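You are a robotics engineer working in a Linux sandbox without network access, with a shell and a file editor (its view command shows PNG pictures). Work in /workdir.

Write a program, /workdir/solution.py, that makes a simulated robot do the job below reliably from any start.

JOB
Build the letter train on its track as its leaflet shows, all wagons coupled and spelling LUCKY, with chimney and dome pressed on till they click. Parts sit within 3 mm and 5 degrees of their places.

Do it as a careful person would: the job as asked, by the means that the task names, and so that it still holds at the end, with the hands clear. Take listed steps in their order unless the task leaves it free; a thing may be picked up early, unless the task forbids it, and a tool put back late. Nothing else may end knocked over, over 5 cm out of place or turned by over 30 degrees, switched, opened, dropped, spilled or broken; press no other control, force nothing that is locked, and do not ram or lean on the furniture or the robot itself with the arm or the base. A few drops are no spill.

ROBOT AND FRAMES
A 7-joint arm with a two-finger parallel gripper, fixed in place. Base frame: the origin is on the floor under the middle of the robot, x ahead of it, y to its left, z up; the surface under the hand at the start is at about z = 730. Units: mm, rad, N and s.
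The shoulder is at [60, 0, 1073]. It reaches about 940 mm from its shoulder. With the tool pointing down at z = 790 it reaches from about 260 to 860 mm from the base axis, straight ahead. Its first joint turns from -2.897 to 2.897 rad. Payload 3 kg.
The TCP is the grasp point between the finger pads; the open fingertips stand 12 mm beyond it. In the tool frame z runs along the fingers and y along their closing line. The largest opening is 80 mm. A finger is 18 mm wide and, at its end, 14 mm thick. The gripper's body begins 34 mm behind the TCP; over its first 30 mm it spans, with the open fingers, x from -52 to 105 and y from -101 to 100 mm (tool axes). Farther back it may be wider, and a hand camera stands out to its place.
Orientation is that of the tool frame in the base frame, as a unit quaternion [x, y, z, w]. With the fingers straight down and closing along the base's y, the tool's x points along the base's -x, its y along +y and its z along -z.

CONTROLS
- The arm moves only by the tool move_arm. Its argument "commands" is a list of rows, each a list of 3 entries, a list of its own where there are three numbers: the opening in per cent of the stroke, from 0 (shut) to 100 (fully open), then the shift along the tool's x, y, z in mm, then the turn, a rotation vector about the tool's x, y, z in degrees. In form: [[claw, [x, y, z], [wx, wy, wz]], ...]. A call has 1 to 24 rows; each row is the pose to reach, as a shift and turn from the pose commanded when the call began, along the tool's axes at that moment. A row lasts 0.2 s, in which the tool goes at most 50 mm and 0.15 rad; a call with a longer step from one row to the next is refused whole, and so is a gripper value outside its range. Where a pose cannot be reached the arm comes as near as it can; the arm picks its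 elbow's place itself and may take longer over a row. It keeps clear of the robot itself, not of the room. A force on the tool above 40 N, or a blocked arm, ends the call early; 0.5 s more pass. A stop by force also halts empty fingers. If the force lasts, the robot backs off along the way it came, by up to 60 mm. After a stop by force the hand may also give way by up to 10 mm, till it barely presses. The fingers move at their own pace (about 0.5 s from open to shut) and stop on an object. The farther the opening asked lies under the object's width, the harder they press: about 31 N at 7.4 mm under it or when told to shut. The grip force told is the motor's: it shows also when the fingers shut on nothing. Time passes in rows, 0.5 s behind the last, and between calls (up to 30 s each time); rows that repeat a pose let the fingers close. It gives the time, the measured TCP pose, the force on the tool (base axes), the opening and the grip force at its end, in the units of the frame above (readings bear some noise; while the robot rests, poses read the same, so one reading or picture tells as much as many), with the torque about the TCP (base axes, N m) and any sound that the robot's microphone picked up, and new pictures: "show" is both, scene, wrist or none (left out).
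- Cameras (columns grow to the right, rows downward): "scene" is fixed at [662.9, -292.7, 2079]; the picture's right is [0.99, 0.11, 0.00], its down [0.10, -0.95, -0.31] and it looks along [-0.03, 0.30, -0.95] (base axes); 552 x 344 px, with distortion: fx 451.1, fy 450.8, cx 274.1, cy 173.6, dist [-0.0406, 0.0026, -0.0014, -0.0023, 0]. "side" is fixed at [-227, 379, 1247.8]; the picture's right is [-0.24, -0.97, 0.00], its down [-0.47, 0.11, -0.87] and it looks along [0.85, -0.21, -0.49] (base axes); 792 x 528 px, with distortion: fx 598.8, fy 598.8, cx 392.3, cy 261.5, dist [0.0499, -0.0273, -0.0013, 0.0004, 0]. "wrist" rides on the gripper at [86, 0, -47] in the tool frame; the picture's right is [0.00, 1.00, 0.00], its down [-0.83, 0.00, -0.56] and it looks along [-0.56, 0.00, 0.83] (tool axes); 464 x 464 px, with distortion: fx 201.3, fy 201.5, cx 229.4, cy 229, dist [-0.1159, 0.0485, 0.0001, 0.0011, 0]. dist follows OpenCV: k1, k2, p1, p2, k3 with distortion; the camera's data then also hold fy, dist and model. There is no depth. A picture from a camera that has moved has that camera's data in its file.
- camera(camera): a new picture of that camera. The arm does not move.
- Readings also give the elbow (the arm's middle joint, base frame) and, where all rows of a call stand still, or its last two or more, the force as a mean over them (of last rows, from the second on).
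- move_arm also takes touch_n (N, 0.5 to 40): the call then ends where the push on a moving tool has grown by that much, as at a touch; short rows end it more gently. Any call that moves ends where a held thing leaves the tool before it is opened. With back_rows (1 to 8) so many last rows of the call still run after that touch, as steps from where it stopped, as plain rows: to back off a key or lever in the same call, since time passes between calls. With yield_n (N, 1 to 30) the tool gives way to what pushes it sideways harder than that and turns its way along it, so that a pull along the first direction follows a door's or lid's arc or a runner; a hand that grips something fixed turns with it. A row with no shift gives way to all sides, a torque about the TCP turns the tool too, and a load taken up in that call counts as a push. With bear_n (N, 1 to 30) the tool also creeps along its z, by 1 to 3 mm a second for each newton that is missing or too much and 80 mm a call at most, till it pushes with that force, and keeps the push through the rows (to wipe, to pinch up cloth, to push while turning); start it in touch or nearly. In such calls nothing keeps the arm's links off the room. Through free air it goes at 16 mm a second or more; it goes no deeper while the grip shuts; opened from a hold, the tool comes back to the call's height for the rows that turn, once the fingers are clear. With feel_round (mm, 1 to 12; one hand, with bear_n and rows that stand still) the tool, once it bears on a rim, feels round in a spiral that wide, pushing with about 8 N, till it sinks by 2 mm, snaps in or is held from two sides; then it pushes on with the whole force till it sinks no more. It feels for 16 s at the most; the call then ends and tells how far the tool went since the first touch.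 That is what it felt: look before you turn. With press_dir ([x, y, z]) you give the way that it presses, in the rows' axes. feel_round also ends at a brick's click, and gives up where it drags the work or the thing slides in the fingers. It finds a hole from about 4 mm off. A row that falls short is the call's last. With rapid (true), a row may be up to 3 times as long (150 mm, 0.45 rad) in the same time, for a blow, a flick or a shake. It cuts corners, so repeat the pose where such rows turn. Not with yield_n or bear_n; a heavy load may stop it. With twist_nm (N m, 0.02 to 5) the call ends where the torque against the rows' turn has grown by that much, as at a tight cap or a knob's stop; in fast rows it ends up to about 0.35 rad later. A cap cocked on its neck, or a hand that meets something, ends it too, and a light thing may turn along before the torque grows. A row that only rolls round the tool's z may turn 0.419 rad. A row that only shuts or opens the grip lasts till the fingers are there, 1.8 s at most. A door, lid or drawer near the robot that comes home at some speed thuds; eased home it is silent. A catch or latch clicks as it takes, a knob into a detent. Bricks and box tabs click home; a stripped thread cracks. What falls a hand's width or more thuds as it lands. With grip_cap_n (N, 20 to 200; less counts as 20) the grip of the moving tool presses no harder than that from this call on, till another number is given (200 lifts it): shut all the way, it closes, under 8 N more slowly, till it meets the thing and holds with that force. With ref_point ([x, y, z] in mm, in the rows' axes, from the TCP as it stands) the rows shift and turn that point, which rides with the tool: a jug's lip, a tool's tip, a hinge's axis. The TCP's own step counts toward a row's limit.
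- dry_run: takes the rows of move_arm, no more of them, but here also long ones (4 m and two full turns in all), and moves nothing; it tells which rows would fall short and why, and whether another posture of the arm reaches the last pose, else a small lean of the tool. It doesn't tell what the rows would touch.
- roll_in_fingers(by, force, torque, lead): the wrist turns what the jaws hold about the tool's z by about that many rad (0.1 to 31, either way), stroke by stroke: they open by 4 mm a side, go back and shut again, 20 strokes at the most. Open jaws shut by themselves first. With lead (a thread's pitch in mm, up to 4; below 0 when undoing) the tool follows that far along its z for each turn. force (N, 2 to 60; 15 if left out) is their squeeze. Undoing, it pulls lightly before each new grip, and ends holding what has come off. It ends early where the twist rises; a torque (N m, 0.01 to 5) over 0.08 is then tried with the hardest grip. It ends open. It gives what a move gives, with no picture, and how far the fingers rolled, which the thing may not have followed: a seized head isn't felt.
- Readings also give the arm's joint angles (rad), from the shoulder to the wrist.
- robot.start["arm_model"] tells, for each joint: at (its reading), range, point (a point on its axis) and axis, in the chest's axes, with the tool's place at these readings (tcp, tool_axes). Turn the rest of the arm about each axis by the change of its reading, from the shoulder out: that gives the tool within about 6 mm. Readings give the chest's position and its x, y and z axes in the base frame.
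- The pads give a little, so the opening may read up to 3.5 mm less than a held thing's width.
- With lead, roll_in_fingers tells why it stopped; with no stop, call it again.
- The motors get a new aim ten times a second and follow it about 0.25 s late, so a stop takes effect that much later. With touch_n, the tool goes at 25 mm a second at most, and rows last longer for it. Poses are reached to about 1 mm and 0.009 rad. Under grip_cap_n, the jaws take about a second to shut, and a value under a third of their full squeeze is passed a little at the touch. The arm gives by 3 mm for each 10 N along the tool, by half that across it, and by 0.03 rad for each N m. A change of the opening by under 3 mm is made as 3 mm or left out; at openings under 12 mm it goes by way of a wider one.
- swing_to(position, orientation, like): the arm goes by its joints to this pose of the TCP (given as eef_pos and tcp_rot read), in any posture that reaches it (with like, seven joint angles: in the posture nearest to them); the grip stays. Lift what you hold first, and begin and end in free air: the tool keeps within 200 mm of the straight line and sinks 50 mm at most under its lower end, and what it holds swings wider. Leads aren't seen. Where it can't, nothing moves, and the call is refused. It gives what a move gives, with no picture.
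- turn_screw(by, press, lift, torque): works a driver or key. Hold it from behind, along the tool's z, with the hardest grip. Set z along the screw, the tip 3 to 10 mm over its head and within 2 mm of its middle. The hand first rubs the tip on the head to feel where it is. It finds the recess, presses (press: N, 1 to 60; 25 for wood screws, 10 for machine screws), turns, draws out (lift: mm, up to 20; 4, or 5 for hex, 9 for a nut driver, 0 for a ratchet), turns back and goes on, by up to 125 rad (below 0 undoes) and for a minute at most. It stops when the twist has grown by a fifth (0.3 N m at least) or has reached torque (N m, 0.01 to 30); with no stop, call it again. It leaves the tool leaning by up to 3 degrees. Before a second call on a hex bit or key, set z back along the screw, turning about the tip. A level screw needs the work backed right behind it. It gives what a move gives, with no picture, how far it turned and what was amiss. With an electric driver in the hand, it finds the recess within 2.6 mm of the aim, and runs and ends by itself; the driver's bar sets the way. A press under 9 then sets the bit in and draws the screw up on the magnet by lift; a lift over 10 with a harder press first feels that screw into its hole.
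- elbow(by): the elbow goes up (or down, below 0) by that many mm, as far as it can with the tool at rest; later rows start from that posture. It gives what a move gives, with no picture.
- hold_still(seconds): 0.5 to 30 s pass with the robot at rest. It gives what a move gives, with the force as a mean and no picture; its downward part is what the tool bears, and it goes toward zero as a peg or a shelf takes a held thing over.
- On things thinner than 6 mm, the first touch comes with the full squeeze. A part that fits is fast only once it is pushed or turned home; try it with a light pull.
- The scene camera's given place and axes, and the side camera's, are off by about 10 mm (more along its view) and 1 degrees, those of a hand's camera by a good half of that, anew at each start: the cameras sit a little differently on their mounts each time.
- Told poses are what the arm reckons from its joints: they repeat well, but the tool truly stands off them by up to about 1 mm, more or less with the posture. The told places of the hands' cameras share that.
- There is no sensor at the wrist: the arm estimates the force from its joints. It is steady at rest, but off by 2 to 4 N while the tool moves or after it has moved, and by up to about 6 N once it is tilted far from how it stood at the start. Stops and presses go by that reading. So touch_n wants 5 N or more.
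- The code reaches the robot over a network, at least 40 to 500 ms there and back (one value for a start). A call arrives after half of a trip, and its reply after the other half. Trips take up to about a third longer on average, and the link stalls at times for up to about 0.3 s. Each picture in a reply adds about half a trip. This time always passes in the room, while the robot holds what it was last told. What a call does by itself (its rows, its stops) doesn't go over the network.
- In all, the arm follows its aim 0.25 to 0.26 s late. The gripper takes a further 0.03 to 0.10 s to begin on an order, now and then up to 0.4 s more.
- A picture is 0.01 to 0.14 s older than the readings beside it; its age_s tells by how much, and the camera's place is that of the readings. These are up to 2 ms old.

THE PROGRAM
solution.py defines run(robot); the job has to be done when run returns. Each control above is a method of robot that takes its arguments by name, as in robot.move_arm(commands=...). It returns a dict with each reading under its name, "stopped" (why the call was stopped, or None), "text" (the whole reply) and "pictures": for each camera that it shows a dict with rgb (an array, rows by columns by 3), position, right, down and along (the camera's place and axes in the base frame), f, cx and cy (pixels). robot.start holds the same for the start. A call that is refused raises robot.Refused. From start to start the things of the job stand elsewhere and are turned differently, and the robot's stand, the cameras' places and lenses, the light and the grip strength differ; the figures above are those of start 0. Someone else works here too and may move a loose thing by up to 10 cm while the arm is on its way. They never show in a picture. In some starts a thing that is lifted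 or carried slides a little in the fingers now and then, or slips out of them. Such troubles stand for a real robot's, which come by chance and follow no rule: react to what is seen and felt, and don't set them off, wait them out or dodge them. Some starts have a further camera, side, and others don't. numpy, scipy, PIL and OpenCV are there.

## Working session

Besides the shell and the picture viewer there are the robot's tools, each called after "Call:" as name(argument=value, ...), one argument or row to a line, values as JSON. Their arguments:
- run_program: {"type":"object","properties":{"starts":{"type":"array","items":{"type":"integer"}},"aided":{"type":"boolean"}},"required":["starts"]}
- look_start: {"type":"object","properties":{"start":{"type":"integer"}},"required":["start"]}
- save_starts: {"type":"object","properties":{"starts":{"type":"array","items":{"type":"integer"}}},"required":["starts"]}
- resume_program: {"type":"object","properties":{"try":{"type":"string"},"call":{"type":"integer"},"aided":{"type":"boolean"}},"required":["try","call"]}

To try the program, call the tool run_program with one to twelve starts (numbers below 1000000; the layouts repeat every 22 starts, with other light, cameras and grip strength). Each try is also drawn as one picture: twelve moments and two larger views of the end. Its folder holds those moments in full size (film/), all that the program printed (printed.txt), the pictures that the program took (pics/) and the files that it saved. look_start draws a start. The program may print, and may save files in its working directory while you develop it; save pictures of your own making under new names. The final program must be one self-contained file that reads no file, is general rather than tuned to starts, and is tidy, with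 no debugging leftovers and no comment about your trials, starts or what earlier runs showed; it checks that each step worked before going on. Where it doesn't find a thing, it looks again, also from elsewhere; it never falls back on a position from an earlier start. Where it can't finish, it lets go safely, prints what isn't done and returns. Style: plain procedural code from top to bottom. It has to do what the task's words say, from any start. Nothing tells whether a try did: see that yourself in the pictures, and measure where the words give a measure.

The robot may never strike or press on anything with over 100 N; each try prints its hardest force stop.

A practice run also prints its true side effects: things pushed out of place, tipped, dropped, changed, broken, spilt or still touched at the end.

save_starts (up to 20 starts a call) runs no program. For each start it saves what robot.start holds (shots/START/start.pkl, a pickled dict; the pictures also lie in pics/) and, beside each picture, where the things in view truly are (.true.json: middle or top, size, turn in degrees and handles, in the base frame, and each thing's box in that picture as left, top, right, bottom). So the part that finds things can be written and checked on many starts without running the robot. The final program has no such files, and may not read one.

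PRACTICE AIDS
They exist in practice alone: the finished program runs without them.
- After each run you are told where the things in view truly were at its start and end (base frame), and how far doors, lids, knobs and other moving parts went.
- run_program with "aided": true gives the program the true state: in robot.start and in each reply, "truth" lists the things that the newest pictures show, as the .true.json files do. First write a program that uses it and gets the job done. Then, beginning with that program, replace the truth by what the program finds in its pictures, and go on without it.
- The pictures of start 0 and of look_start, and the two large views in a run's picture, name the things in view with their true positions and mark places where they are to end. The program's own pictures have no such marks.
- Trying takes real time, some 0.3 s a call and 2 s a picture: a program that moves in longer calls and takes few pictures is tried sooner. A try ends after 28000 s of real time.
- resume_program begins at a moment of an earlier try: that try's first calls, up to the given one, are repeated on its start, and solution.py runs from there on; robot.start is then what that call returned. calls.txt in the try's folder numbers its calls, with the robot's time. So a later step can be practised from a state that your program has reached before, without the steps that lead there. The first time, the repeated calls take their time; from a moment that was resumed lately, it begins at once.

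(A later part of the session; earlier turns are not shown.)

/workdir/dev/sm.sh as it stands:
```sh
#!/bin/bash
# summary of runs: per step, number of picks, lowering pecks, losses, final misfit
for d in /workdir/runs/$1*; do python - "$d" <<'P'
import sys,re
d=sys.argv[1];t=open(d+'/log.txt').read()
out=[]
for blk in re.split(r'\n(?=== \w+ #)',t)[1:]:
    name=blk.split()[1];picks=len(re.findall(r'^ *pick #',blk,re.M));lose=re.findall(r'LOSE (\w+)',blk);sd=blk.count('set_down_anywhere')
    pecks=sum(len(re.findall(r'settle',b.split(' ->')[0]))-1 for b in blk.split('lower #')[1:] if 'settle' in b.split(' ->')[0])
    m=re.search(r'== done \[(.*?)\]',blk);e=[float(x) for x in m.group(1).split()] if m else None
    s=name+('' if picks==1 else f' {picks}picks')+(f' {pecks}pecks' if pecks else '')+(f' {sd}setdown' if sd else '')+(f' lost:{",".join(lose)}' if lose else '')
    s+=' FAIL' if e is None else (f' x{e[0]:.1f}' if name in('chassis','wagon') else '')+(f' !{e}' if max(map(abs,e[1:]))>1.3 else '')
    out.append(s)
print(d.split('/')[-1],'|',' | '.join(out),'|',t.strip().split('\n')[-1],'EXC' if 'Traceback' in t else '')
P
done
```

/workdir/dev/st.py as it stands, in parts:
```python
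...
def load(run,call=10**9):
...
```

```bash
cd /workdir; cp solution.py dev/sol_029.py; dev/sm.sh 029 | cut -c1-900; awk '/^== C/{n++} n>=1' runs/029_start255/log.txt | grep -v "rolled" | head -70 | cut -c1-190
```

```text
029_start250 | chassis 1pecks x1.2 | wagon 3picks 7pecks 1setdown FAIL | wagon x-0.7 | wagon 13picks 1pecks 4setdown lost:wagon,chimney FAIL | wagon 7pecks FAIL | wagon 2picks 1pecks x-1.0 | wagon 3picks x0.0 | wagon 7picks 15pecks x-0.9 | wagon 8picks lost:wagon,U,chimney x2.9 | boiler 0picks lost:boiler,boiler,Y,boiler,U,boiler,U,boiler,Y,boiler,boiler,boiler,dome,boiler,boiler,boiler,boiler,U,boiler,boiler,boiler,boiler,boiler,dome,boiler,boiler,boiler,boiler,boiler,boiler,U,boiler,boiler,boiler,dome,boiler,boiler,U,boiler,dome,boiler,boiler,boiler,boiler,U,boiler,boiler,boiler,boiler,boiler,U,boiler,dome,boiler,boiler,boiler,boiler,U,boiler,dome,boiler,boiler,boiler,boiler,boiler,U,boiler,boiler,boiler,boiler,boiler,dome,boiler,dome,boiler,dome,U,U,boiler,boiler FAIL | boiler 5picks 1setdown lost:boiler,boiler,boiler,boiler,boiler,boiler,dome,boiler,dome,boiler,boiler,U,U,U,boiler,U,
029_start253 | chassis x0.0 | wagon 2picks lost:wagon x0.1 | wagon 2picks lost:wagon x-0.2 | wagon x0.0 | wagon x-0.1 | wagon 4picks 1setdown x0.7 | boiler | cab | roof ![0.12, -0.04, 1.34] | chimney 2picks | dome | L | U | C | K | Y 2picks | END t2007 real 2485 cpu 284 rss 361 
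029_start255 | chassis x-0.3 | wagon x-0.8 | wagon x-1.1 | wagon x-1.5 | wagon x-0.8 | wagon 2picks x0.1 | boiler | cab | roof | chimney | dome | L | U | C lost:C FAIL | C 0picks FAIL | C 0picks FAIL | C 0picks FAIL | END t1917 real 2341 cpu 303 rss 367 
029_start258 | chassis x0.4 | wagon x-1.0 | wagon x-1.1 | wagon x-0.3 | wagon x-1.6 | wagon x0.4 | boiler | cab | roof | chimney | dome | L 2picks | U | C | K | Y | END t1643 real 1997 cpu 205 rss 370 
029_start260 | chassis x0.5 | wagon x1.4 | wagon x-0.1 | wagon 2picks lost:wagon,wagon x-0.3 | wagon x-0.1 | wagon x-0.2 | boiler 2picks 1pecks | cab | roof | chimney | dome 3picks | L | U 2picks lost:U | C | K | Y | END t1643 real 2217 cpu 262 rss 361 
029_start262 | chassis x0.1 | wagon x0.3 | wagon 2picks lost:wagon x-1.3 | wagon x-0.1 | wagon x0.1 | wagon x0.3 | boiler | cab | roof | chimney | dome 0picks FAIL | dome 3picks | L | U | C | K | Y 2picks | END t1625 real 2257 cpu 298 rss 369 
029_start263 | chassis x-0.0 | wagon x-0.2 | wagon x-0.1 | wagon 1pecks x0.5 | wagon x0.1 | wagon 2picks x0.5 | boiler | cab | roof | chimney | dome 2picks | L | U | C 7pecks FAIL | C | K 2picks | Y | END t1614 real 2186 cpu 243 rss 369 
029_start275 | chassis x-0.0 | wagon 2pecks x-0.1 | wagon x-0.6 | wagon x-1.1 | wagon x0.2 | wagon 3picks 1setdown x0.0 | boiler | cab | roof | chimney 2picks | dome | L | U | C | K | Y 3picks | END t1817 real 2402 cpu 286 rss 361 
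029_start297 | chassis x-1.1 | wagon x-0.7 | wagon x0.3 | wagon 5picks lost:wagon,wagon x-0.6 | wagon x0.1 | wagon 4picks 1setdown lost:wagon x-0.1 | boiler | cab | roof | chimney 2picks | dome | L | U | C | K | Y 2picks | END t2132 real 2646 cpu 299 rss 361 
029_start319 | chassis x-0.5 | wagon x-0.1 | wagon x-0.6 | wagon x0.5 | wagon x-0.1 | wagon 3picks 1setdown x0.0 | boiler | cab | roof | chimney 2picks | dome | L | U | C lost:C | K | Y 2picks | END t1749 real 2302 cpu 261 rss 361 
== C #641 t1247 real 1663
  examine C #641
    refit C pic189x3 m284 p0.98 s0.91 e0.62 [ 0.45 -0.06  0.34] [0.  0.  0.2]
   -> True [949.2  93.3 761.6] up [0.   0.01 1.  ] [ 0.45 -0.06  0.34] [0.  0.  0.2]
  plan C cost 9.7 y[1. 0. 0.] z[ 0.    0.71 -0.71] at[ 0.   0.7 46. ] w38.0 o47 tw0 lean 45 q[ 0.1   1.49  0.04  0.66  0.29  0.21 -3.54] places 297 4.3s
  pick #648
    travel True [0.7 0.4] q [ 0.1   1.49  0.04  0.66  0.29  0.21 -3.54] now [-0.25  1.35  0.52  0.99 -0.93  0.16 -2.81]
    refit C pic190x1 m189 p1.00 s0.52 e0.86 [-0.04  0.27  1.34] [-0.1  0.3 -0.5]
    settle 1 [-0.31  0.36  0.49] 0.3
    #654 t1280 move_arm z787.8 F[ 0.7  0.1 -0.2] w47.2  
   -> True width 37.8 for 38.0
    refit C pic191x1 m238 p0.99 s0.51 e0.88 [-0.11 -0.3   0.02] [-0.5 -0.6 -0.2]
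  in hand True [-0.09  0.62 -0.06] [0.6 0.5 0.3]
  place wagon [-0. -0. 28.] up[-0. -0.  1.] lean 45 q[ 0.66  0.86 -0.    1.54  1.86  0.12  1.17]
  lower #657
    #658 t1286 move_arm z872.2 F[ 0.9 -1.1 -0.6] w0.0 stopped in row 12: the held thing left the tool; the command 
    LOSE C
    travel False [281.2  70.6] q [ 0.66  0.86 -0.    1.54  1.86  0.12  1.17] now [-0.24  0.89  0.41  1.67 -0.81 -0.08 -1.9 ]
   -> False empty
  look_for #658
    search C m379 p0.99 s0.92 e0.72 (array([872., 253., 739.]), array([-0.01,  1.  , -0.04]))
   -> True
  examine C #665
    refit C pic197x3 m286 p0.82 s1.12 e0.61 [-0.18 -0.36  0.01] [ 0.  -0.2  0.3]
   -> True [872.5 253.1 738.8] up [ 0.    1.   -0.04] [-0.18 -0.36  0.01] [ 0.  -0.2  0.3]
  plan C None 1.2s
  plan C None 1.1s
  blockers []
  examine C #672
    refit C pic200x3 m309 p0.86 s1.04 e0.68 [ 0.04 -0.76  0.09] [ 0.1 -0.  -0.3]
   -> True [872.5 253.1 738. ] up [-0.01  1.   -0.04] [ 0.04 -0.76  0.09] [ 0.1 -0.  -0.3]
  plan C None 0.7s
  plan C None 0.7s
  blockers []
  examine C #680
    travel True [0.7 0.2] q [ 0.14  1.15  0.03  0.96  1.01  0.91 -1.76] now [-0.24  1.29  0.77  1.02  0.14  0.72 -1.47]
    refit C pic203x3 m368 p1.00 s1.14 e0.64 [-0.18  0.61 -0.28] [-0.2 -0.1  0.2]
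   -> True [872.8 253.1 738.7] up [-0.    1.   -0.04] [-0.17  0.65 -0.29] [-0.2 -0.1  0.2]
  plan C None 0.8s
  plan C None 0.8s
  blockers []
  examine C #687
    refit C pic206x3 m301 p0.85 s1.04 e0.66 [ 0.05 -0.46  0.39] [ 0.4  0.1 -0.2]
   -> True [872.4 253.3 738.1] up [-0.01  1.   -0.05] [ 0.06 -0.49  0.43] [ 0.4  0.1 -0.2]
  plan C None 0.8s
  plan C None 0.8s
  blockers []
== FAILED
review #695
  find_track #695
   -> True
  track moved [-0.43 -0.05 -0.04] [0. 0. 0.] at [-136.63   -7.1     0.26] [0.2 0.1 0.8]
  refit chassis pic218x8 m86 p0.44 s0.14 e0.54 [-0.69  0.1   0.54] [ 1.8  1.6 -0.5]
  refit wagon pic218x8 m184 p0.77 s0.31 e0.65 [-0.32  0.21 -0.07] [ 0.7  0.3 -0.3]
  refit wagon pic218x8 m222 p0.74 s0.33 e0.72 [-0.4  -0.17  0.07] [ 0.1  0.1 -0.3]
  refit wagon pic218x8 m399 p0.84 s0.74 e0.79 [-0.13 -0.42 -0.02] [-0.6  0.1  0.5]
  refit wagon pic218x8 m429 p0.89 s0.73 e0.79 [-0.26 -0.1  -0.1 ] [-0.6 -0.1  0.5]
  refit wagon pic218x8 m443 p0.87 s0.81 e0.78 [ 0.08 -0.3  -0.32] [-0.3 -0.1 -0.1]
  refit boiler pic218x8 m99 p0.87 s0.23 e0.59 [-0.35  0.16 -0.06] [ 0.2 -0.1 -0.2]
  refit cab pic218x8 m42 p1.00 s0.05 e0.71 [-0.11 -0.82 -1.98] [-0.5 -0.3 -0.6]
  refit roof pic218x8 m130 p0.60 s0.58 e0.63 [-0.07 -0.2   0.61] [-0.5 -0.3 -0.1]
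  refit L pic218x8 m196 p0.98 s0.50 e0.73 [-0.26 -0.15  0.11] [-0.4 -0.1  0.1]
  refit U pic218x8 m244 p0.63 s0.54 e0.76 [0.33 0.07 0.17] [ 0.2  0.  -0.1]
REVIEW chassis [-0.3 -0.3  0.3] | wagon [-0.5  0.6 -0.2] | wagon [ 0.2 -0.1 -0. ] | wagon [-0.7 -0.3 -0. ] | wagon [-0.3  0.1 -0.1] | wagon [ 0.1 -0.2 -0.3] | boiler [ 0.5  0.7 -0.6] | cab [
== C #720 t1418 real 1840
  examine C #720
    refit C pic221x3 m284 p0.81 s1.09 e0.64 [-0.12  0.5  -0.19] [-0.2 -0.   0.1]
   -> True [872.6 253.2 738.7] up [-0.01  1.   -0.04] [-0.12  0.5  -0.19] [-0.2 -0.   0.1]
  plan C None 1.4s
  plan C None 0.8s
```

View /workdir/runs/029_start250/film.png

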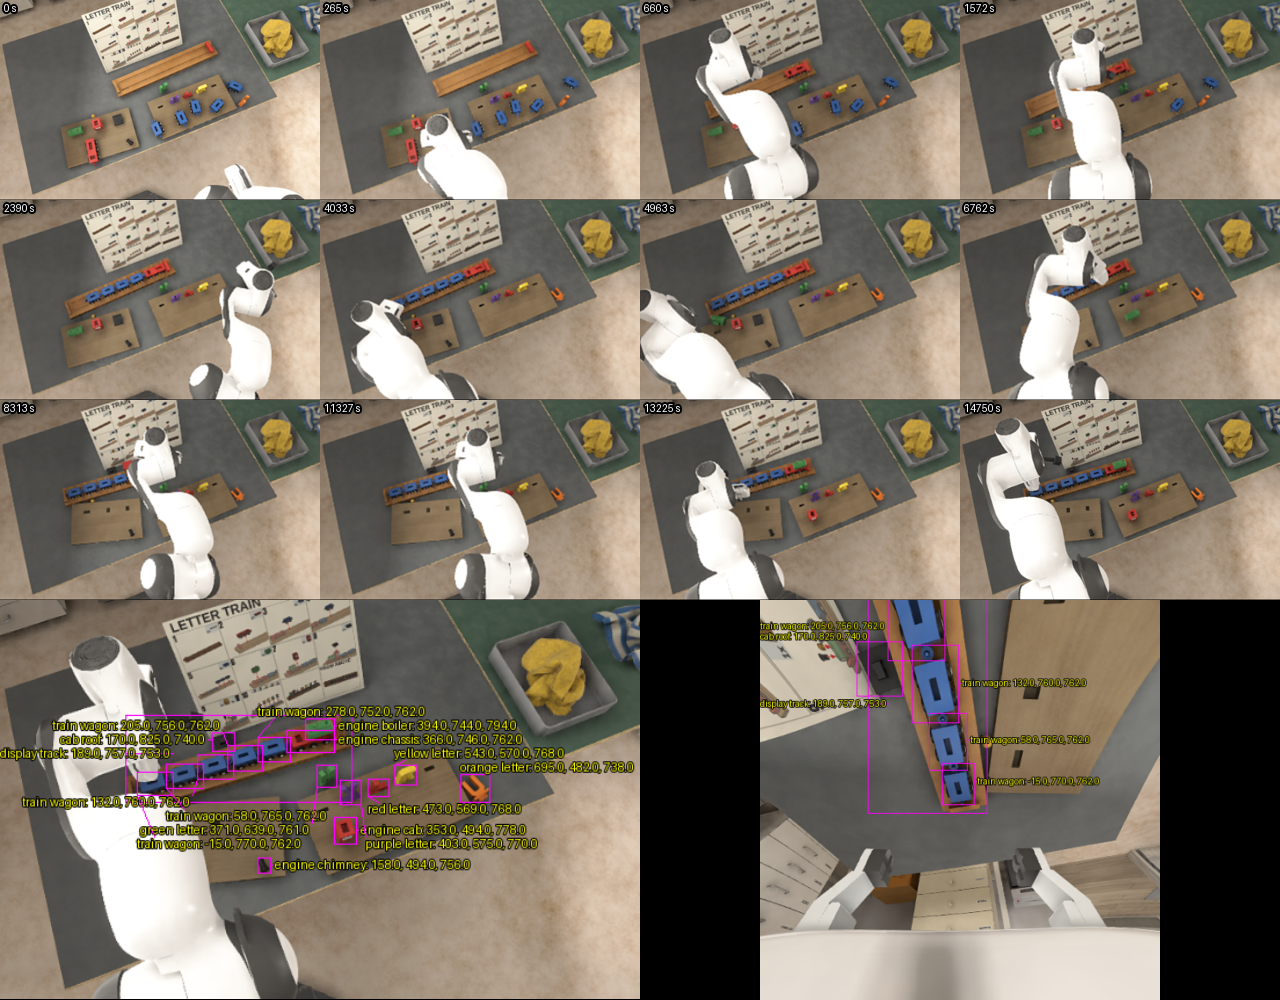

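```bash
cd /workdir; head -120 runs/029_start250/log.txt | cut -c1-200
```

```text
  #2 t10 swing_to z1041.5 F[ 1.2  0.2 -0.2] w80.1  
  #3 t13 swing_to z990.4 F[ 0.1 -0.1 -0.6] w80.1  
  search chassis m655 p0.94 s0.88 e0.67 (array([-27., 472., 759.]), array([ 0.  , -0.01,  1.  ]))
  search cab m302 p0.93 s0.73 e0.56 (array([ 29., 582., 767.]), array([0.01, 0.01, 1.  ]))
  search L m110 p0.92 s0.56 e0.42 (array([465., 561., 767.]), array([-0.01,  0.  ,  1.  ]))
  search boiler m252 p0.87 s0.68 e0.51 (array([-71., 589., 763.]), array([0.  , 0.03, 1.  ]))
  search K m198 p0.95 s0.94 e0.39 (array([372., 639., 759.]), array([ 0.  , -0.02,  1.  ]))
  search wagon m447 p0.97 s1.01 e0.59 (array([701., 520., 742.]), array([0., 0., 1.]))
  search wagon m368 p0.93 s0.98 e0.49 (array([472., 492., 759.]), array([-0.  , -0.01,  1.  ]))
  search wagon m344 p0.86 s0.88 e0.53 (array([392., 470., 759.]), array([ 0.  , -0.01,  1.  ]))
  search wagon m313 p0.86 s0.90 e0.47 (array([566., 463., 759.]), array([-0.01,  0.01,  1.  ]))
  search wagon m294 p0.89 s0.88 e0.44 (array([273., 467., 750.]), array([-0.  ,  0.4 ,  0.92]))
  search Y m121 p0.89 s0.55 e0.44 (array([396., 562., 766.]), array([ 0., -0.,  1.]))
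  search C m171 p0.96 s0.67 e0.46 (array([535., 562., 767.]), array([0., 0., 1.]))
  search dome m26 p0.57 s0.64 e0.56 (array([ 16., 634., 737.]), array([-0.09,  0.32,  0.94]))
  search U m155 p0.77 s0.74 e0.42 (array([698., 436., 759.]), array([-0.01,  0.  ,  1.  ]))
  search roof m177 p0.76 s0.81 e0.64 (array([120., 573., 747.]), array([0., 0., 1.]))
  search chimney m43 p0.67 s0.79 e0.41 (array([136., 455., 752.]), array([-0.7 , -0.71,  0.09]))
  examine L #33
   -> True [465.6 564.1 764.1] up [ 0.   -0.03  1.  ] [ 1.26  2.52 -3.  ] [-1.9 -0.7  0.4]
  examine boiler #40
   -> True [-70.  585.1 762.8] up [-0.   -0.08  1.  ] [ 1.38 -6.1  -0.4 ] [-6.4  0.4 -0.7]
  examine K #46
   -> True [372.1 637.8 760.6] up [0. 0. 1.] [-0.24 -0.75  1.86] [ 1.3 -0.1 -1. ]
  examine wagon #52
   -> True [471.4 493.9 759.2] up [ 0.   -0.01  1.  ] [ 1.88  0.72 -0.09] [-0.4 -0.3  0.2]
  examine wagon #58
   -> True [391.8 469.  760. ] up [0.   0.01 1.  ] [-1.1   0.7   1.17] [ 1.7 -0.1  0.2]
  examine wagon #64
   -> True [566.7 463.3 759. ] up [-0.01 -0.01  1.  ] [0.69 0.26 0.42] [-0.9 -0.5 -0.1]
  examine wagon #70
   -> True [271.2 466.9 748.8] up [-0.    0.32  0.95] [ 0.21 -2.89 -0.36] [-5.1 -0.6 -1.5]
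  examine Y #76
   -> True [395.6 561.7 766. ] up [-0.01  0.01  1.  ] [ 0.26 -0.26 -0.05] [   1.1   -0.9 -179.6]
  examine C #82
   -> True [535.4 562.4 767.5] up [0.01 0.   1.  ] [1.06 0.63 0.63] [ 0.2 -0.3  0.2]
  examine U #88
    LOSE U
   -> False
  examine chimney #94
    LOSE chimney
   -> False
mount [  1.04  -2.37 -13.82] [-0.8  0.5  0.4] white [-0.01 -0.04] [('track', '[ -6.57 -10.76   0.01] [  -0.    -0.  -179.8]'), ('engine board', '[-427.27 -191.37   -2.37] [-0.   0.1 -8.1]'), ('letter 
needed shift [240.   0.   0.]
move_track #100
  shift [240.   0.  -0.]
  push_track #100
    settle 1 [-0.2   0.32  0.29] 0.38
    #104 t287 move_arm z766.2 F[1.6 0.2 0.7] w28.1  
    #105 t289 move_arm z766.0 F[6.3 0.2 0.8] w28.1  
    #106 t295 move_arm z766.6 F[ 5.9  0.2 -0.9] w28.1  
    #107 t300 move_arm z766.8 F[ 5.4 -0.1 -0.5] w28.1  
    #108 t305 move_arm z767.5 F[ 5.4  0.9 -0.9] w28.1  
    #109 t308 move_arm z767.4 F[ 6.2  1.3 -1.1] w28.1  
    find_track #111
     -> True
    track moved [-0.01  0.45 -1.39] [-0.   0.1  0.3] at [-246.29  -11.97   -1.28] [   0.1   -0.  -179.5]
   -> True
== chassis #120 t327 real 879
  examine chassis #120
    refit chassis pic55x3 m521 p0.89 s1.08 e0.45 [-0.19  0.08  0.08] [ 0.5 -0.1 -0. ]
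   -> True [-26.8 471.9 759.2] up [ 0. -0.  1.] [-0.19  0.08  0.08] [ 0.5 -0.1 -0. ]
  plan chassis cost 3.5 y[0. 1. 0.] z[ 0.  0. -1.] at[ 0.   0.  20.9] w45.4 o54 tw0 lean 0 q[ 1.75  0.46  0.    2.4   0.    0.28 -2.86] places 1 3.6s
  pick #126
    refit chassis pic56x1 m358 p0.78 s0.87 e0.43 [-2.09 -0.83  1.24] [-0.6 -0.  -0.5]
    settle 1 [ 0.16  0.05 -0.43] 0.38
    #131 t354 move_arm z767.4 F[ 1.5  0.8 -0.8] w54.1  
   -> True width 45.5 for 45.4
    refit chassis pic57x1 m402 p0.87 s0.71 e0.61 [ 0.21 -0.45  0.39] [ 0.   0.1 -0.6]
  in hand True [0.37 1.32 0.33] [ 0.6 -0.   0.3]
  place track [-181.    0.   18.] up[-0. -0.  1.] lean 0 q[ 1.17  1.33 -0.    0.68 -0.    1.12 -2.04]
  lower #134
      refit chassis pic58x1 m536 p0.89 s0.70 e0.88 [-0.4  -0.22 -0.5 ] [0.2 0.2 0.1]
    in hand True [-0.34  0.31 -0.5 ] [ 0.2 -0.2  0.1]
      refit chassis pic59x1 m514 p0.89 s0.70 e0.83 [-0.25 -0.41 -0.19] [0.2 0.1 0.1]
    in hand True [0.13 0.17 0.31] [-0.1  0.1 -0. ]
    refit track pic59x1 m728 p0.67 s0.14 e0.47 [-0.28 -2.86  0.44] [-0.  -0.  -0.1]
    refit track pic59x1 m926 p0.65 s0.14 e0.62 [-0.42 -3.05  0.57] [-0.   0.1 -0.1]
    refit track pic59x1 m728 p0.67 s0.14 e0.47 [-0.28 -2.86  0.44] [-0.  -0.  -0.1]
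    settle 4 [0.06 0.03 0.03] 0.31
    #144 t377 move_arm z772.3 F[ 0.   0.1 -0.4] w45.5 stopped in row 6: the force on the tool changed by as much a 
      refit chassis pic60x1 m523 p0.89 s0.69 e0.86 [-0.43 -0.37 -0.52] [ 0.4  0.5 -0. ]
    in hand True [-0.03  0.04 -0.32] [ 0.2 -0.4 -0.1]
    refit track pic60x1 m1002 p0.66 s0.14 e0.65 [-0.06 -2.48  0.12] [-0.   0.1 -0.1]
    refit track pic60x1 m1002 p0.66 s0.14 e0.65 [-0.06 -2.48  0.12] [-0.   0.1 -0.1]
    settle 2 [-0.12 -0.18 -0.39] 0.19
    #149 t384 move_arm z768.4 F[ 2.  -0.3 -1.2] w45.5  
   -> True [-0.38  0.14  0.3 ] [-0.   0.4 -0. ]
  drawn -0.4 -0.4
  let_go #149
  examine chassis #151
    refit chassis pic63x3 m494 p0.84 s1.02 e0.49 [ 1.46 -0.09  0.12] [0.4 0.3 0.2]
   -> True [359.6 735.6 759.3] up [-0.01 -0.    1.  ] [ 1.08  0.5  -1.82] [-0.2 -0.1  0. ]
  refit track pic63x3 m2872 p0.82 s0.58 e0.46 [-0.41  0.93 -1.15] [-0.1 -0.  -0.1]
  refit track pic63x3 m2713 p0.82 s0.58 e0.38 [-0.16  2.9  -0.14] [-0.  -0.1  0.2]
  refit track pic63x3 m2872 p0.82 s0.58 e0.46 [-0.41  0.93 -1.15] [-0.1 -0.  -0.1]
== done [ 1.18 -0.55 -0.37] [-0.   0.   0.1]
== wagon #159 t402 real 983
  examine wagon #159
    refit wagon pic66x3 m331 p0.78 s1.04 e0.51 [-0.03 -0.68  0.22] [0.5 0.2 0. ]
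   -> True [392.6 469.1 760.3] up [-0.    0.02  1.  ] [-0.03 -0.68  0.22] [0.5 0.2 0. ]
  plan wagon cost 2.5 y[0. 1. 0.] z[ 0.  0. -1.] at[ 0.   0.  16.9] w45.4 o54 tw0 lean 1 q[ 0.95  0.62  0.    2.07  0.04  0.46 -0.67] places 1 0.2s
  pick #165
    refit wagon pic67x1 m520 p0.91 s0.87 e0.95 [-0.45 -0.04  0.31] [-1.3 -0.  -0.1]
    settle 1 [-0.08 -0.02  0.77] 0.26
    #170 t438 move_arm z763.1 F[ 0.5 -0.3  0. ] w54.1  
   -> True width 45.8 for 45.4
    refit wagon pic68x1 m304 p0.91 s0.65 e0.76 [ 0.12 -1.4   0.13] [-0.5 -0.2  0.6]
  in hand True [0.07 1.27 0.12] [-0.5  0.2  0.6]
  place track [-84.   0.  18.] up[-0.  0.  1.] lean 0 q[ 1.29  1.1  -0.    1.15 -0.    0.9  -1.92]
  lower #173
      refit wagon pic69x1 m228 p0.63 s0.55 e0.75 [ 0.05 -1.36  0.16] [-0.3  0.2  0.5]
    in hand True [ 0.04 -0.    0.03] [ 0.2 -0.4 -0.1]
      refit wagon pic70x1 m248 p0.64 s0.55 e0.80 [ 0.02 -1.77  0.08] [-0.4  0.1  0. ]
    in hand True [-0.05  0.39 -0.08] [-0.1  0.1 -0.5]
    refit track pic70x1 m524 p0.39 s0.18 e0.51 [-0.   -1.26  1.  ] [ 0. -0. -0.]
    refit track pic70x1 m671 p0.40 s0.18 e0.67 [-0.   -1.47  1.37] [-0.   0.1  0.1]
    refit track pic70x1 m870 p0.40 s0.18 e0.91 [-0.   -0.01  0.32] [ 0. -0.  0.]
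    refit chassis pic70x1 m462 p0.89 s0.76 e0.65 [-1.01  0.95 -0.22] [ 0.3 -0.6  0.1]
    settle 5 [ 0.23  0.27 -0.18] 0.24
```

```bash
cd /workdir; python dev/pv.py /workdir/runs/029_start250 1 4 7 10 13 15 -o; sed -n '/^def mount_from_pads/,/^def search/p' src/c4_find.py | head -120; grep -n "^def " src/c*.py
```

```text
def mount_from_pads(cell, views):
    """A first correction of the hand camera's mount, from where the dark pads of the open fingers show."""
    light = np.array([view.image.max(2) / np.percentile(view.image[380:].max(2), 80) for view in views])
    dark = cv2.morphologyEx((np.percentile(light, 85, axis=0) < .5).astype(np.uint8), cv2.MORPH_OPEN, np.ones((5, 5)))
    dark[:265], dark[390:] = 0, 0
    count, _, stats, centres = cv2.connectedComponentsWithStats(dark)
    if count < 3:
        return np.eye(4)
    centres = centres[1 + np.argsort(-stats[1:, cv2.CC_STAT_AREA])[:2]]
    centres, shift = centres[np.argsort(centres[:, 0])], np.zeros(3)
    pads = apply(inverse(cell.lens), PADS)
    for _ in range(4):
        now = project(views[0], pads - shift).ravel()
        rates = np.stack([project(views[0], pads - shift - axis).ravel() - now for axis in np.eye(3)], 1)
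        shift = shift + np.linalg.lstsq(rates, centres.ravel() - now, rcond=None)[0]
    return frame(shift) if length(shift) < 35 else np.eye(4)


def refine_mount(cell, views, reaches):
    """Fits the hand camera's mount and the poses of all things together."""
    things, first = placed(cell), cell.mount
    for count, reach in enumerate(reaches):
        if count % 2 == 0:
            visible = [(number, view, visible_edges(view, thing.model, thing.pose, placed(cell, thing))[0])
                       for number, thing in enumerate(things) for view in facing(views, thing.model, thing.pose, 8)]
        matrix, vector = np.zeros((6 + 6 * len(things),) * 2), np.zeros(6 + 6 * len(things))
        matrix[:6, :6] = stiffness(2, .6)
        vector[:6] = -matrix[:6, :6] @ untwist(inverse(first) @ cell.mount)
        for number, thing in enumerate(things):
            own = slice(6 + 6 * number, 12 + 6 * number)
            matrix[own, own] = LEVEL if thing.model.flat else stiffness(3, 6)
            if thing.model.flat:
                vector[own] = -LEVEL @ untwist(inverse(levelled(thing.pose)) @ thing.pose)
        for number, view, index in visible:
            if len(index) > 4:
                more_matrix, more_vector, lever = edge_equations(view, things[number].model, things[number].pose, index, reach)
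                link, own = np.c_[-lever, np.eye(6)], np.r_[0:6, 6 + 6 * number:12 + 6 * number]
                matrix[np.ix_(own, own)] += link.T @ more_matrix @ link
                vector[own] += link.T @ more_vector
        steps = twist(np.linalg.solve(matrix, vector).reshape(-1, 6))
        cell.mount = cell.mount @ steps[0]
        for thing, step in zip(things, steps[1:]):
            thing.pose = thing.pose @ step
        for view in views:
            view.pose = view.told @ cell.mount


def levelled(pose):
    return frame((*pose[:2, 3], TABLE), turn(Z, np.degrees(np.arctan2(pose[1, 0], pose[0, 0]))))


def facing(views, model, pose, count):
    """The views that show the most of a thing."""
    shown = []
    for view in views:
        points = apply(inverse(view.pose) @ pose, model.probes.points[::7])
        pixels = np.clip(project(view, points), 0, view.size - 1).astype(int)
        free = (pixels > 0).all(1) & (pixels < view.size - 1).all(1) & ~view.hidden[pixels[:, 1], pixels[:, 0]]
        shown.append((free * (points[:, 2] > 20) / length(points)).mean())
    return [views[index] for index in np.argsort(shown)[::-1][:count] if shown[index] > .25 * max(shown) > 0]


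def find_flat(model, views, guesses, others):
    """The best place for a flat thing near any of the guesses, and the share of it that the pictures bear out."""
    evidence = gather_evidence(views, model, others)
    poses, scores = climb(model, guesses, evidence, [(150, 15, 4), (40, 8, 2), (10, 4, 1), (5, 2, .5)])
    return poses[0], scores[0] / model.aspects.areas.max()


def level_poses(origin, xs, ys, headings):
    x, y, heading = grid(xs, ys, headings).T
    return origin @ frame(np.c_[x, y, 0 * x], turn(Z, heading))


def colour_peaks(model, evidence, bench, count):
    """Places over the bench at which the views agree on the model's main paint."""
    ranges = np.arange(-680, 620, 7), np.arange(-400, 200, 7), np.arange(7, 100, 12)
    points = apply(bench, grid(*ranges))
    votes, watchers = np.zeros(len(points)), 1
    for item in evidence:
        seen = apply(inverse(item.view.pose), points).astype(np.float32)
        says = read_evidence(item, seen, model.paint) * np.minimum(300 / length(seen), 1) ** 2
        votes, watchers = votes + says, watchers + np.abs(says)
    votes = np.maximum(votes / watchers - .2, 0).reshape([len(values) for values in ranges])
    votes = ndimage.gaussian_filter(votes, .3 * model.radius / np.array([7, 7, 12]), mode="constant")
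    peaks = np.flatnonzero((votes == ndimage.maximum_filter(votes, (5, 5, 9))) & (votes > max(.2 * votes.max(), .002)))
    return points[peaks[np.argsort(-votes.ravel()[peaks])[:count]]]


def distinct(model, poses, count):
    """The first of the poses that differ from one another."""
    kept = []
    for pose in poses:
        distances, angles = gap(pose @ model.twins, np.array(kept).reshape(-1, 1, 4, 4))
        if len(kept) < count and not ((distances < 7) & (angles < 20)).any():
            kept.append(pose)
    return kept


def judge(model, pose, views, others, evidence):
    """How well a pose explains the pictures: a merit to compare poses by, and the shares of paint and edges found."""
    area = rate(model, pose[None], evidence)[0]
    shown = rate(model, pose[None], [Bag(view=item.view, maps=np.abs(item.maps), offsets=item.offsets) for item in evidence])[0]
    gain, edges = edge_support(model, pose, views, others)
    scale = sum(view.focal[0] / length(apply(pose, model.middle) - view.pose[:3, 3]) for view in views)
    return Bag(pose=pose, merit=area / 8 + gain / scale, paint=area / max(shown, 1), edges=edges, gain=gain,
               shown=shown / model.aspects.areas.mean())


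def best_fit(model, poses, views, others, evidence, **options):
    fits = [judge(model, refine(model, pose, views, others, **options), views, others, evidence) for pose in poses]
    return max(fits, key=lambda fit: fit.merit)


def polish(model, fit, views, others, evidence):
    """Where the paint fits but the edges don't, as beside a shadow, tries many poses close by."""
    random = np.random.default_rng(0)
    for _ in range(4):
        if fit.edges > .6 or fit.paint < .4:
            break
src/c1_camera.py:3:def make_view(picture):
src/c1_camera.py:12:def project(view, points):
src/c1_camera.py:22:def rays_of(view, pixels):
src/c1_camera.py:31:def look_up(image, pixels, outside=0):
src/c2_colour.py:1:def chroma_of(image):
src/c2_colour.py:6:def find_white(views):
src/c2_colour.py:16:def label_pixels(view, white):
src/c2_colour.py:39:def agreement(paint):
src/c2_colour.py:51:def draw_hulls(mask, view, pose, hulls):
src/c2_colour.py:58:def gather_evidence(views, model, others, place=None):
src/c2_colour.py:78:def read_evidence(item, points, paints):
src/c2_colour.py:85:def rate(model, poses, evidence):
src/c2_colour.py:97:def off_table(model, poses):
src/c2_colour.py:103:def climb(model, poses, evidence, stages):
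src/c3_edges.py:1:def stiffness(shift, degrees):
src/c3_edges.py:6:def adjoint(pose):
src/c3_edges.py:11:def visible_edges(view, model, pose, others):
src/c3_edges.py:32:def match_edges(view, model, pose, index, reach):
src/c3_edges.py:56:def edge_equations(view, model, pose, index, reach):
src/c3_edges.py:66:def refine(model, pose, views, others=(), firm=None, reaches=(5, 4, 3, 2, 2)):
src/c3_edges.py:82:def edge_support(model, pose, views, others=()):
src/c4_find.py:10:def placed(cell, *besides):
src/c4_find.py:15:def prepare(cell, view):
src/c4_find.py:35:def mount_from_pads(cell, views):
src/c4_find.py:53:def refine_mount(cell, views, reaches):
src/c4_find.py:82:def levelled(pose):
src/c4_find.py:86:def facing(views, model, pose, count):
src/c4_find.py:97:def find_flat(model, views, guesses, others):
src/c4_find.py:104:def level_poses(origin, xs, ys, headings):
src/c4_find.py:109:def colour_peaks(model, evidence, bench, count):
src/c4_find.py:124:def distinct(model, poses, count):
src/c4_find.py:134:def judge(model, pose, views, others, evidence):
src/c4_find.py:144:def best_fit(model, poses, views, others, evidence, **options):
src/c4_find.py:149:def polish(model, fit, views, others, evidence):
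src/c4_find.py:163:def search_near(model, place, views, others, evidence):
src/c4_find.py:182:def search(cell, thing, views, tries=3):
```

View /tmp/v.png

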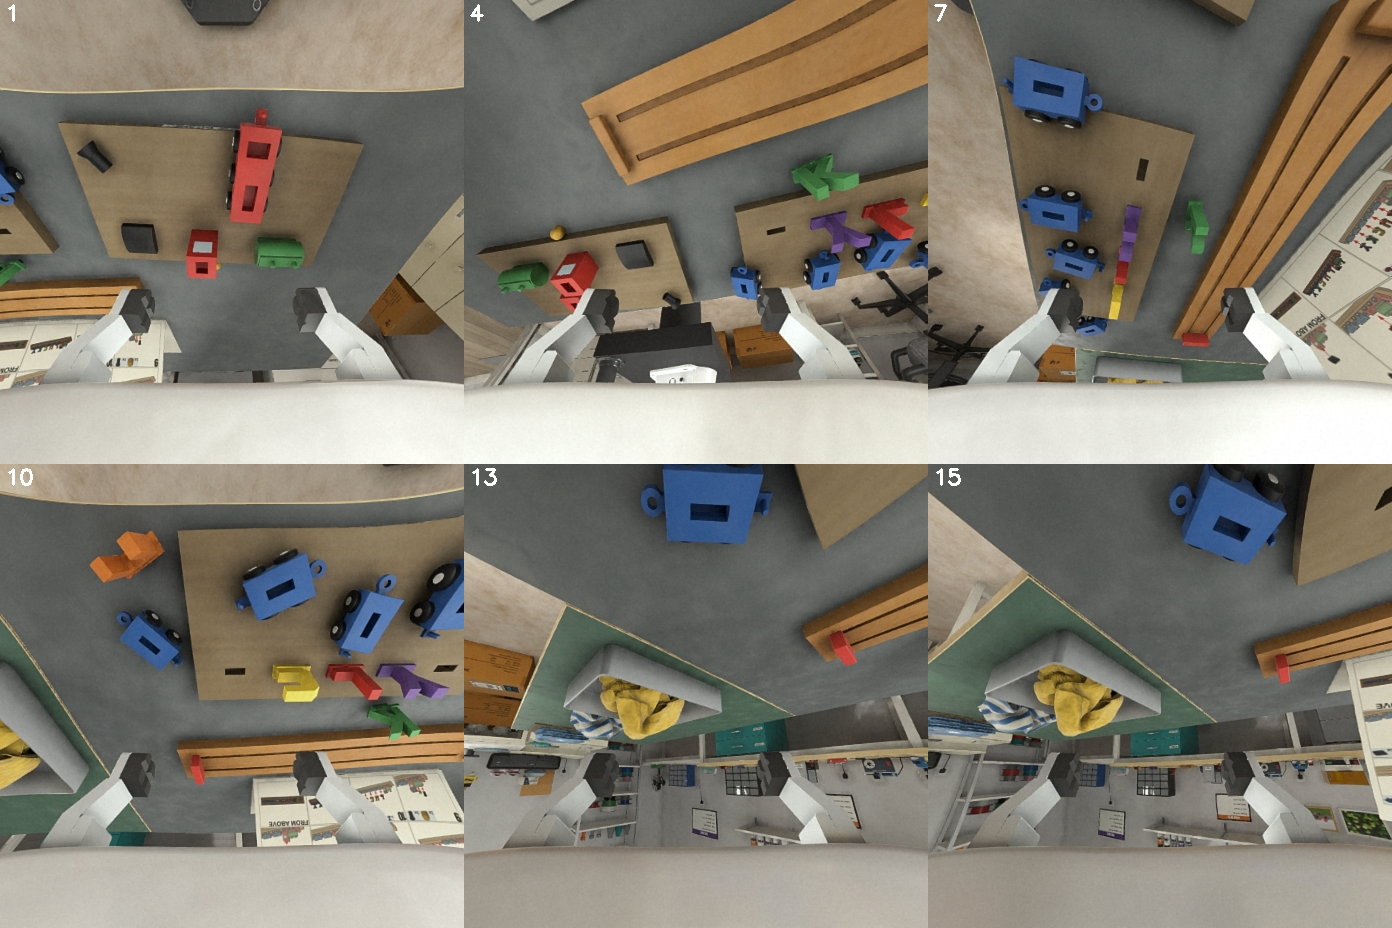

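```bash
cd /workdir; cat src/c1_camera.py; cat runs/029_start250/pics/000_wrist.json | tr -d ' \n'; echo; for f in runs/02[6-9]_*; do python - $f <<'E'
import json,sys,re
d=json.load(open(sys.argv[1]+'/pics/000_wrist.json'))
m=[l for l in open(sys.argv[1]+'/log.txt') if l.startswith('mount')][0]
print(sys.argv[1][5:],d.get('model'),d['f'],d.get('fy'),d['cx'],d['cy'],d.get('dist'),m[:m.index('white')])
E
done
```

```text
# ---------------------------------------------------------------- pictures

def make_view(picture):
    axes = np.c_[picture["right"], picture["down"], picture["along"]]
    told = frame(picture["position"], Rotation.from_matrix(axes).as_matrix())
    image = cv2.GaussianBlur(picture["rgb"].astype(np.float32), (0, 0), .6)
    return Bag(told=told, pose=told, image=image, size=np.array(image.shape[1::-1]),
               focal=np.array([picture["f"], picture["fy"]]), centre=np.array([picture["cx"], picture["cy"]]),
               distortion=np.array(picture["dist"], float))


def project(view, points):
    """Pixels of points given in the camera's frame."""
    depth = np.maximum(points[..., 2], 1e-3)
    x, y = np.clip(points[..., 0] / depth, -2, 2), np.clip(points[..., 1] / depth, -2, 2)
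    k1, k2, p1, p2 = view.distortion[:4].tolist()
    square = x * x + y * y
    factor = 1 + square * (k1 + k2 * square) + 2 * (p1 * y + p2 * x)
    return np.stack([x * factor + p2 * square, y * factor + p1 * square], -1) * view.focal + view.centre


def rays_of(view, pixels):
    """Lines of sight through pixels, in the camera's frame."""
    rays = np.ones(pixels.shape[:-1] + (3,))
    rays[..., :2] = (pixels - view.centre) / view.focal
    for _ in range(5):
        rays[..., :2] += (pixels - project(view, rays)) / view.focal
    return unit(rays)


def look_up(image, pixels, outside=0):
    """The image's values at pixels, interpolated."""
    flat = pixels.reshape(-1, 2).astype(np.float32)
    flat = np.resize(flat, (len(flat) // 1024 + 1, 1024, 2))
    values = cv2.remap(image, flat, None, cv2.INTER_LINEAR, borderMode=cv2.BORDER_CONSTANT, borderValue=outside)
    return values.reshape((-1,) + image.shape[2:])[:pixels.size // 2].reshape(pixels.shape[:-1] + image.shape[2:])


{"position":[306.0,121.4,1117.9],"right":[-0.0002,1.0,-0.0004],"down":[0.8264,0.0004,0.5631],"along":[0.5631,-0.0002,-0.8264],"f":201.3,"cx":229.4,"cy":229.0,"fy":201.5,"dist":[-0.1159,0.0485,0.0001,0.0011,0],"model":"radial","age_s":0.099}
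026_start125 radial 201.3 201.5 229.4 229.0 [-0.1159, 0.0485, 0.0001, 0.0011, 0] mount [ 0.23 -2.54  4.6 ] [ 0.4 -0.1 -0.1] 
026_start128 radial 201.3 201.5 229.4 229.0 [-0.1159, 0.0485, 0.0001, 0.0011, 0] mount [-2.01 -5.   -6.36] [-0.6  0.2 -0. ] 
026_start129 radial 201.3 201.5 229.4 229.0 [-0.1159, 0.0485, 0.0001, 0.0011, 0] mount [-3.61 -1.92  2.25] [-0.  -0.3 -0.4] 
026_start130 radial 201.3 201.5 229.4 229.0 [-0.1159, 0.0485, 0.0001, 0.0011, 0] mount [-3.19  2.68  6.96] [ 0.   0.2 -0.3] 
026_start131 radial 201.3 201.5 229.4 229.0 [-0.1159, 0.0485, 0.0001, 0.0011, 0] mount [3.75 4.92 8.32] [-0.2  0.  -0.5] 
026_start134 radial 201.3 201.5 229.4 229.0 [-0.1159, 0.0485, 0.0001, 0.0011, 0] mount [ 0.08 -0.42  9.93] [0.5 0.  0.2] 
026_start135 radial 201.3 201.5 229.4 229.0 [-0.1159, 0.0485, 0.0001, 0.0011, 0] mount [6.49 6.54 4.1 ] [0.1 0.  0.1] 
026_start143 radial 201.3 201.5 229.4 229.0 [-0.1159, 0.0485, 0.0001, 0.0011, 0] mount [ 5.   3.5 -1.1] [ 0.  -0.3 -0. ] 
027_start129 radial 201.3 201.5 229.4 229.0 [-0.1159, 0.0485, 0.0001, 0.0011, 0] mount [-3.53 -1.5   1.77] [-0.  -0.3 -0.4] 
027_start144 radial 201.3 201.5 229.4 229.0 [-0.1159, 0.0485, 0.0001, 0.0011, 0] mount [-0.14 -4.68  8.2 ] [ 0.4 -0.2  0.4] 
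027_start146 radial 201.3 201.5 229.4 229.0 [-0.1159, 0.0485, 0.0001, 0.0011, 0] mount [-5.58 -5.15  2.12] [-0.2  0.2  0.5] 
027_start148 radial 201.3 201.5 229.4 229.0 [-0.1159, 0.0485, 0.0001, 0.0011, 0] mount [ 1.58 -1.98  1.1 ] [ 0.1 -0.2 -0.4] 
027_start150 radial 201.3 201.5 229.4 229.0 [-0.1159, 0.0485, 0.0001, 0.0011, 0] mount [-0.69  1.25  4.47] [0.  0.  0.1] 
027_start152 radial 201.3 201.5 229.4 229.0 [-0.1159, 0.0485, 0.0001, 0.0011, 0] mount [1.36 0.   5.29] [-0.2 -0.  -0.6] 
027_start155 radial 201.3 201.5 229.4 229.0 [-0.1159, 0.0485, 0.0001, 0.0011, 0] mount [ 2.82  4.47 -4.08] [ 0.4  0.2 -0.7] 
027_start157 radial 201.3 201.5 229.4 229.0 [-0.1159, 0.0485, 0.0001, 0.0011, 0] mount [-8.94 -0.48 -2.42] [-0.6 -0.3 -0. ] 
027_start160 radial 201.3 201.5 229.4 229.0 [-0.1159, 0.0485, 0.0001, 0.0011, 0] mount [ 0.85 -3.22 -5.42] [-0.2 -0.5  0.5] 
027_start162 radial 201.3 201.5 229.4 229.0 [-0.1159, 0.0485, 0.0001, 0.0011, 0] mount [ 1.92  1.19 10.7 ] [-0.  -0.2  0.4] 
028_start220 radial 201.3 201.5 229.4 229.0 [-0.1159, 0.0485, 0.0001, 0.0011, 0] mount [ 6.1  -1.57  4.34] [-0.1 -0.  -0.3] 
028_start224 radial 201.3 201.5 229.4 229.0 [-0.1159, 0.0485, 0.0001, 0.0011, 0] mount [ 6.07 -1.34  4.06] [-0.3  0.4  0.3] 
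028_start225 radial 201.3 201.5 229.4 229.0 [-0.1159, 0.0485, 0.0001, 0.0011, 0] mount [-2.45 -0.75 -9.57] [-0.2 -0.7 -0.2] 
028_start227 radial 201.3 201.5 229.4 229.0 [-0.1159, 0.0485, 0.0001, 0.0011, 0] mount [ 0.68 -1.95 -7.73] [-0.2 -0.3 -0.6] 
028_start229 radial 201.3 201.5 229.4 229.0 [-0.1159, 0.0485, 0.0001, 0.0011, 0] mount [-2.75  5.8   1.73] [-0.2  0.2 -0.4] 
028_start230 radial 201.3 201.5 229.4 229.0 [-0.1159, 0.0485, 0.0001, 0.0011, 0] mount [ 1.6  -2.91 -1.88] [ 0.4 -0.4  0.1] 
028_start231 radial 201.3 201.5 229.4 229.0 [-0.1159, 0.0485, 0.0001, 0.0011, 0] mount [1.25 3.55 1.06] [ 0.4  0.6 -0.2] 
028_start232 radial 201.3 201.5 229.4 229.0 [-0.1159, 0.0485, 0.0001, 0.0011, 0] mount [ 0.17 -3.82  1.84] [ 0.5 -0.2 -0. ] 
028_start233 radial 201.3 201.5 229.4 229.0 [-0.1159, 0.0485, 0.0001, 0.0011, 0] mount [ 5.73 -0.16 -2.75] [0.1 0.1 0.2] 
028_start235 radial 201.3 201.5 229.4 229.0 [-0.1159, 0.0485, 0.0001, 0.0011, 0] mount [-5.99  0.94 -1.05] [-0.1  0.2  0.1] 
028_start237 radial 201.3 201.5 229.4 229.0 [-0.1159, 0.0485, 0.0001, 0.0011, 0] mount [-0.48  1.03 -1.96] [ 0.1  0.5 -0.5] 
028_start241 radial 201.3 201.5 229.4 229.0 [-0.1159, 0.0485, 0.0001, 0.0011, 0] mount [-0.84 -2.32 -3.64] [ 0.2  0.1 -0. ] 
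029_start250 radial 201.3 201.5 229.4 229.0 [-0.1159, 0.0485, 0.0001, 0.0011, 0] mount [  1.04  -2.37 -13.82] [-0.8  0.5  0.4] 
029_start253 radial 201.3 201.5 229.4 229.0 [-0.1159, 0.0485, 0.0001, 0.0011, 0] mount [4.27 2.69 0.03] [ 0.3  0.1 -0.4] 
029_start255 radial 201.3 201.5 229.4 229.0 [-0.1159, 0.0485, 0.0001, 0.0011, 0] mount [ 4.4   3.52 -0.94] [-0.1 -0.7  0.3] 
029_start258 radial 201.3 201.5 229.4 229.0 [-0.1159, 0.0485, 0.0001, 0.0011, 0] mount [-3.93 -1.72 -1.56] [-0.4 -0.5 -0.3] 
029_start260 radial 201.3 201.5 229.4 229.0 [-0.1159, 0.0485, 0.0001, 0.0011, 0] mount [ 0.27 -3.12 10.24] [0.4 0.3 0.1] 
029_start262 radial 201.3 201.5 229.4 229.0 [-0.1159, 0.0485, 0.0001, 0.0011, 0] mount [ 6.91  8.87 12.99] [0.1 0.3 0.1] 
029_start263 radial 201.3 201.5 229.4 229.0 [-0.1159, 0.0485, 0.0001, 0.0011, 0] mount [-1.68 -0.5   1.43] [-0.6  0.2  0.1] 
029_start275 radial 201.3 201.5 229.4 229.0 [-0.1159, 0.0485, 0.0001, 0.0011, 0] mount [-3.05  8.69 10.69] [0.1 0.  0.2] 
029_start297 radial 201.3 201.5 229.4 229.0 [-0.1159, 0.0485, 0.0001, 0.0011, 0] mount [ 6.75 -0.4  -1.34] [ 0.1 -0.2  0.3] 
029_start319 radial 201.3 201.5 229.4 229.0 [-0.1159, 0.0485, 0.0001, 0.0011, 0] mount [ 1.73 -0.92  0.36] [ 0.4 -0.3  1. ] 
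```

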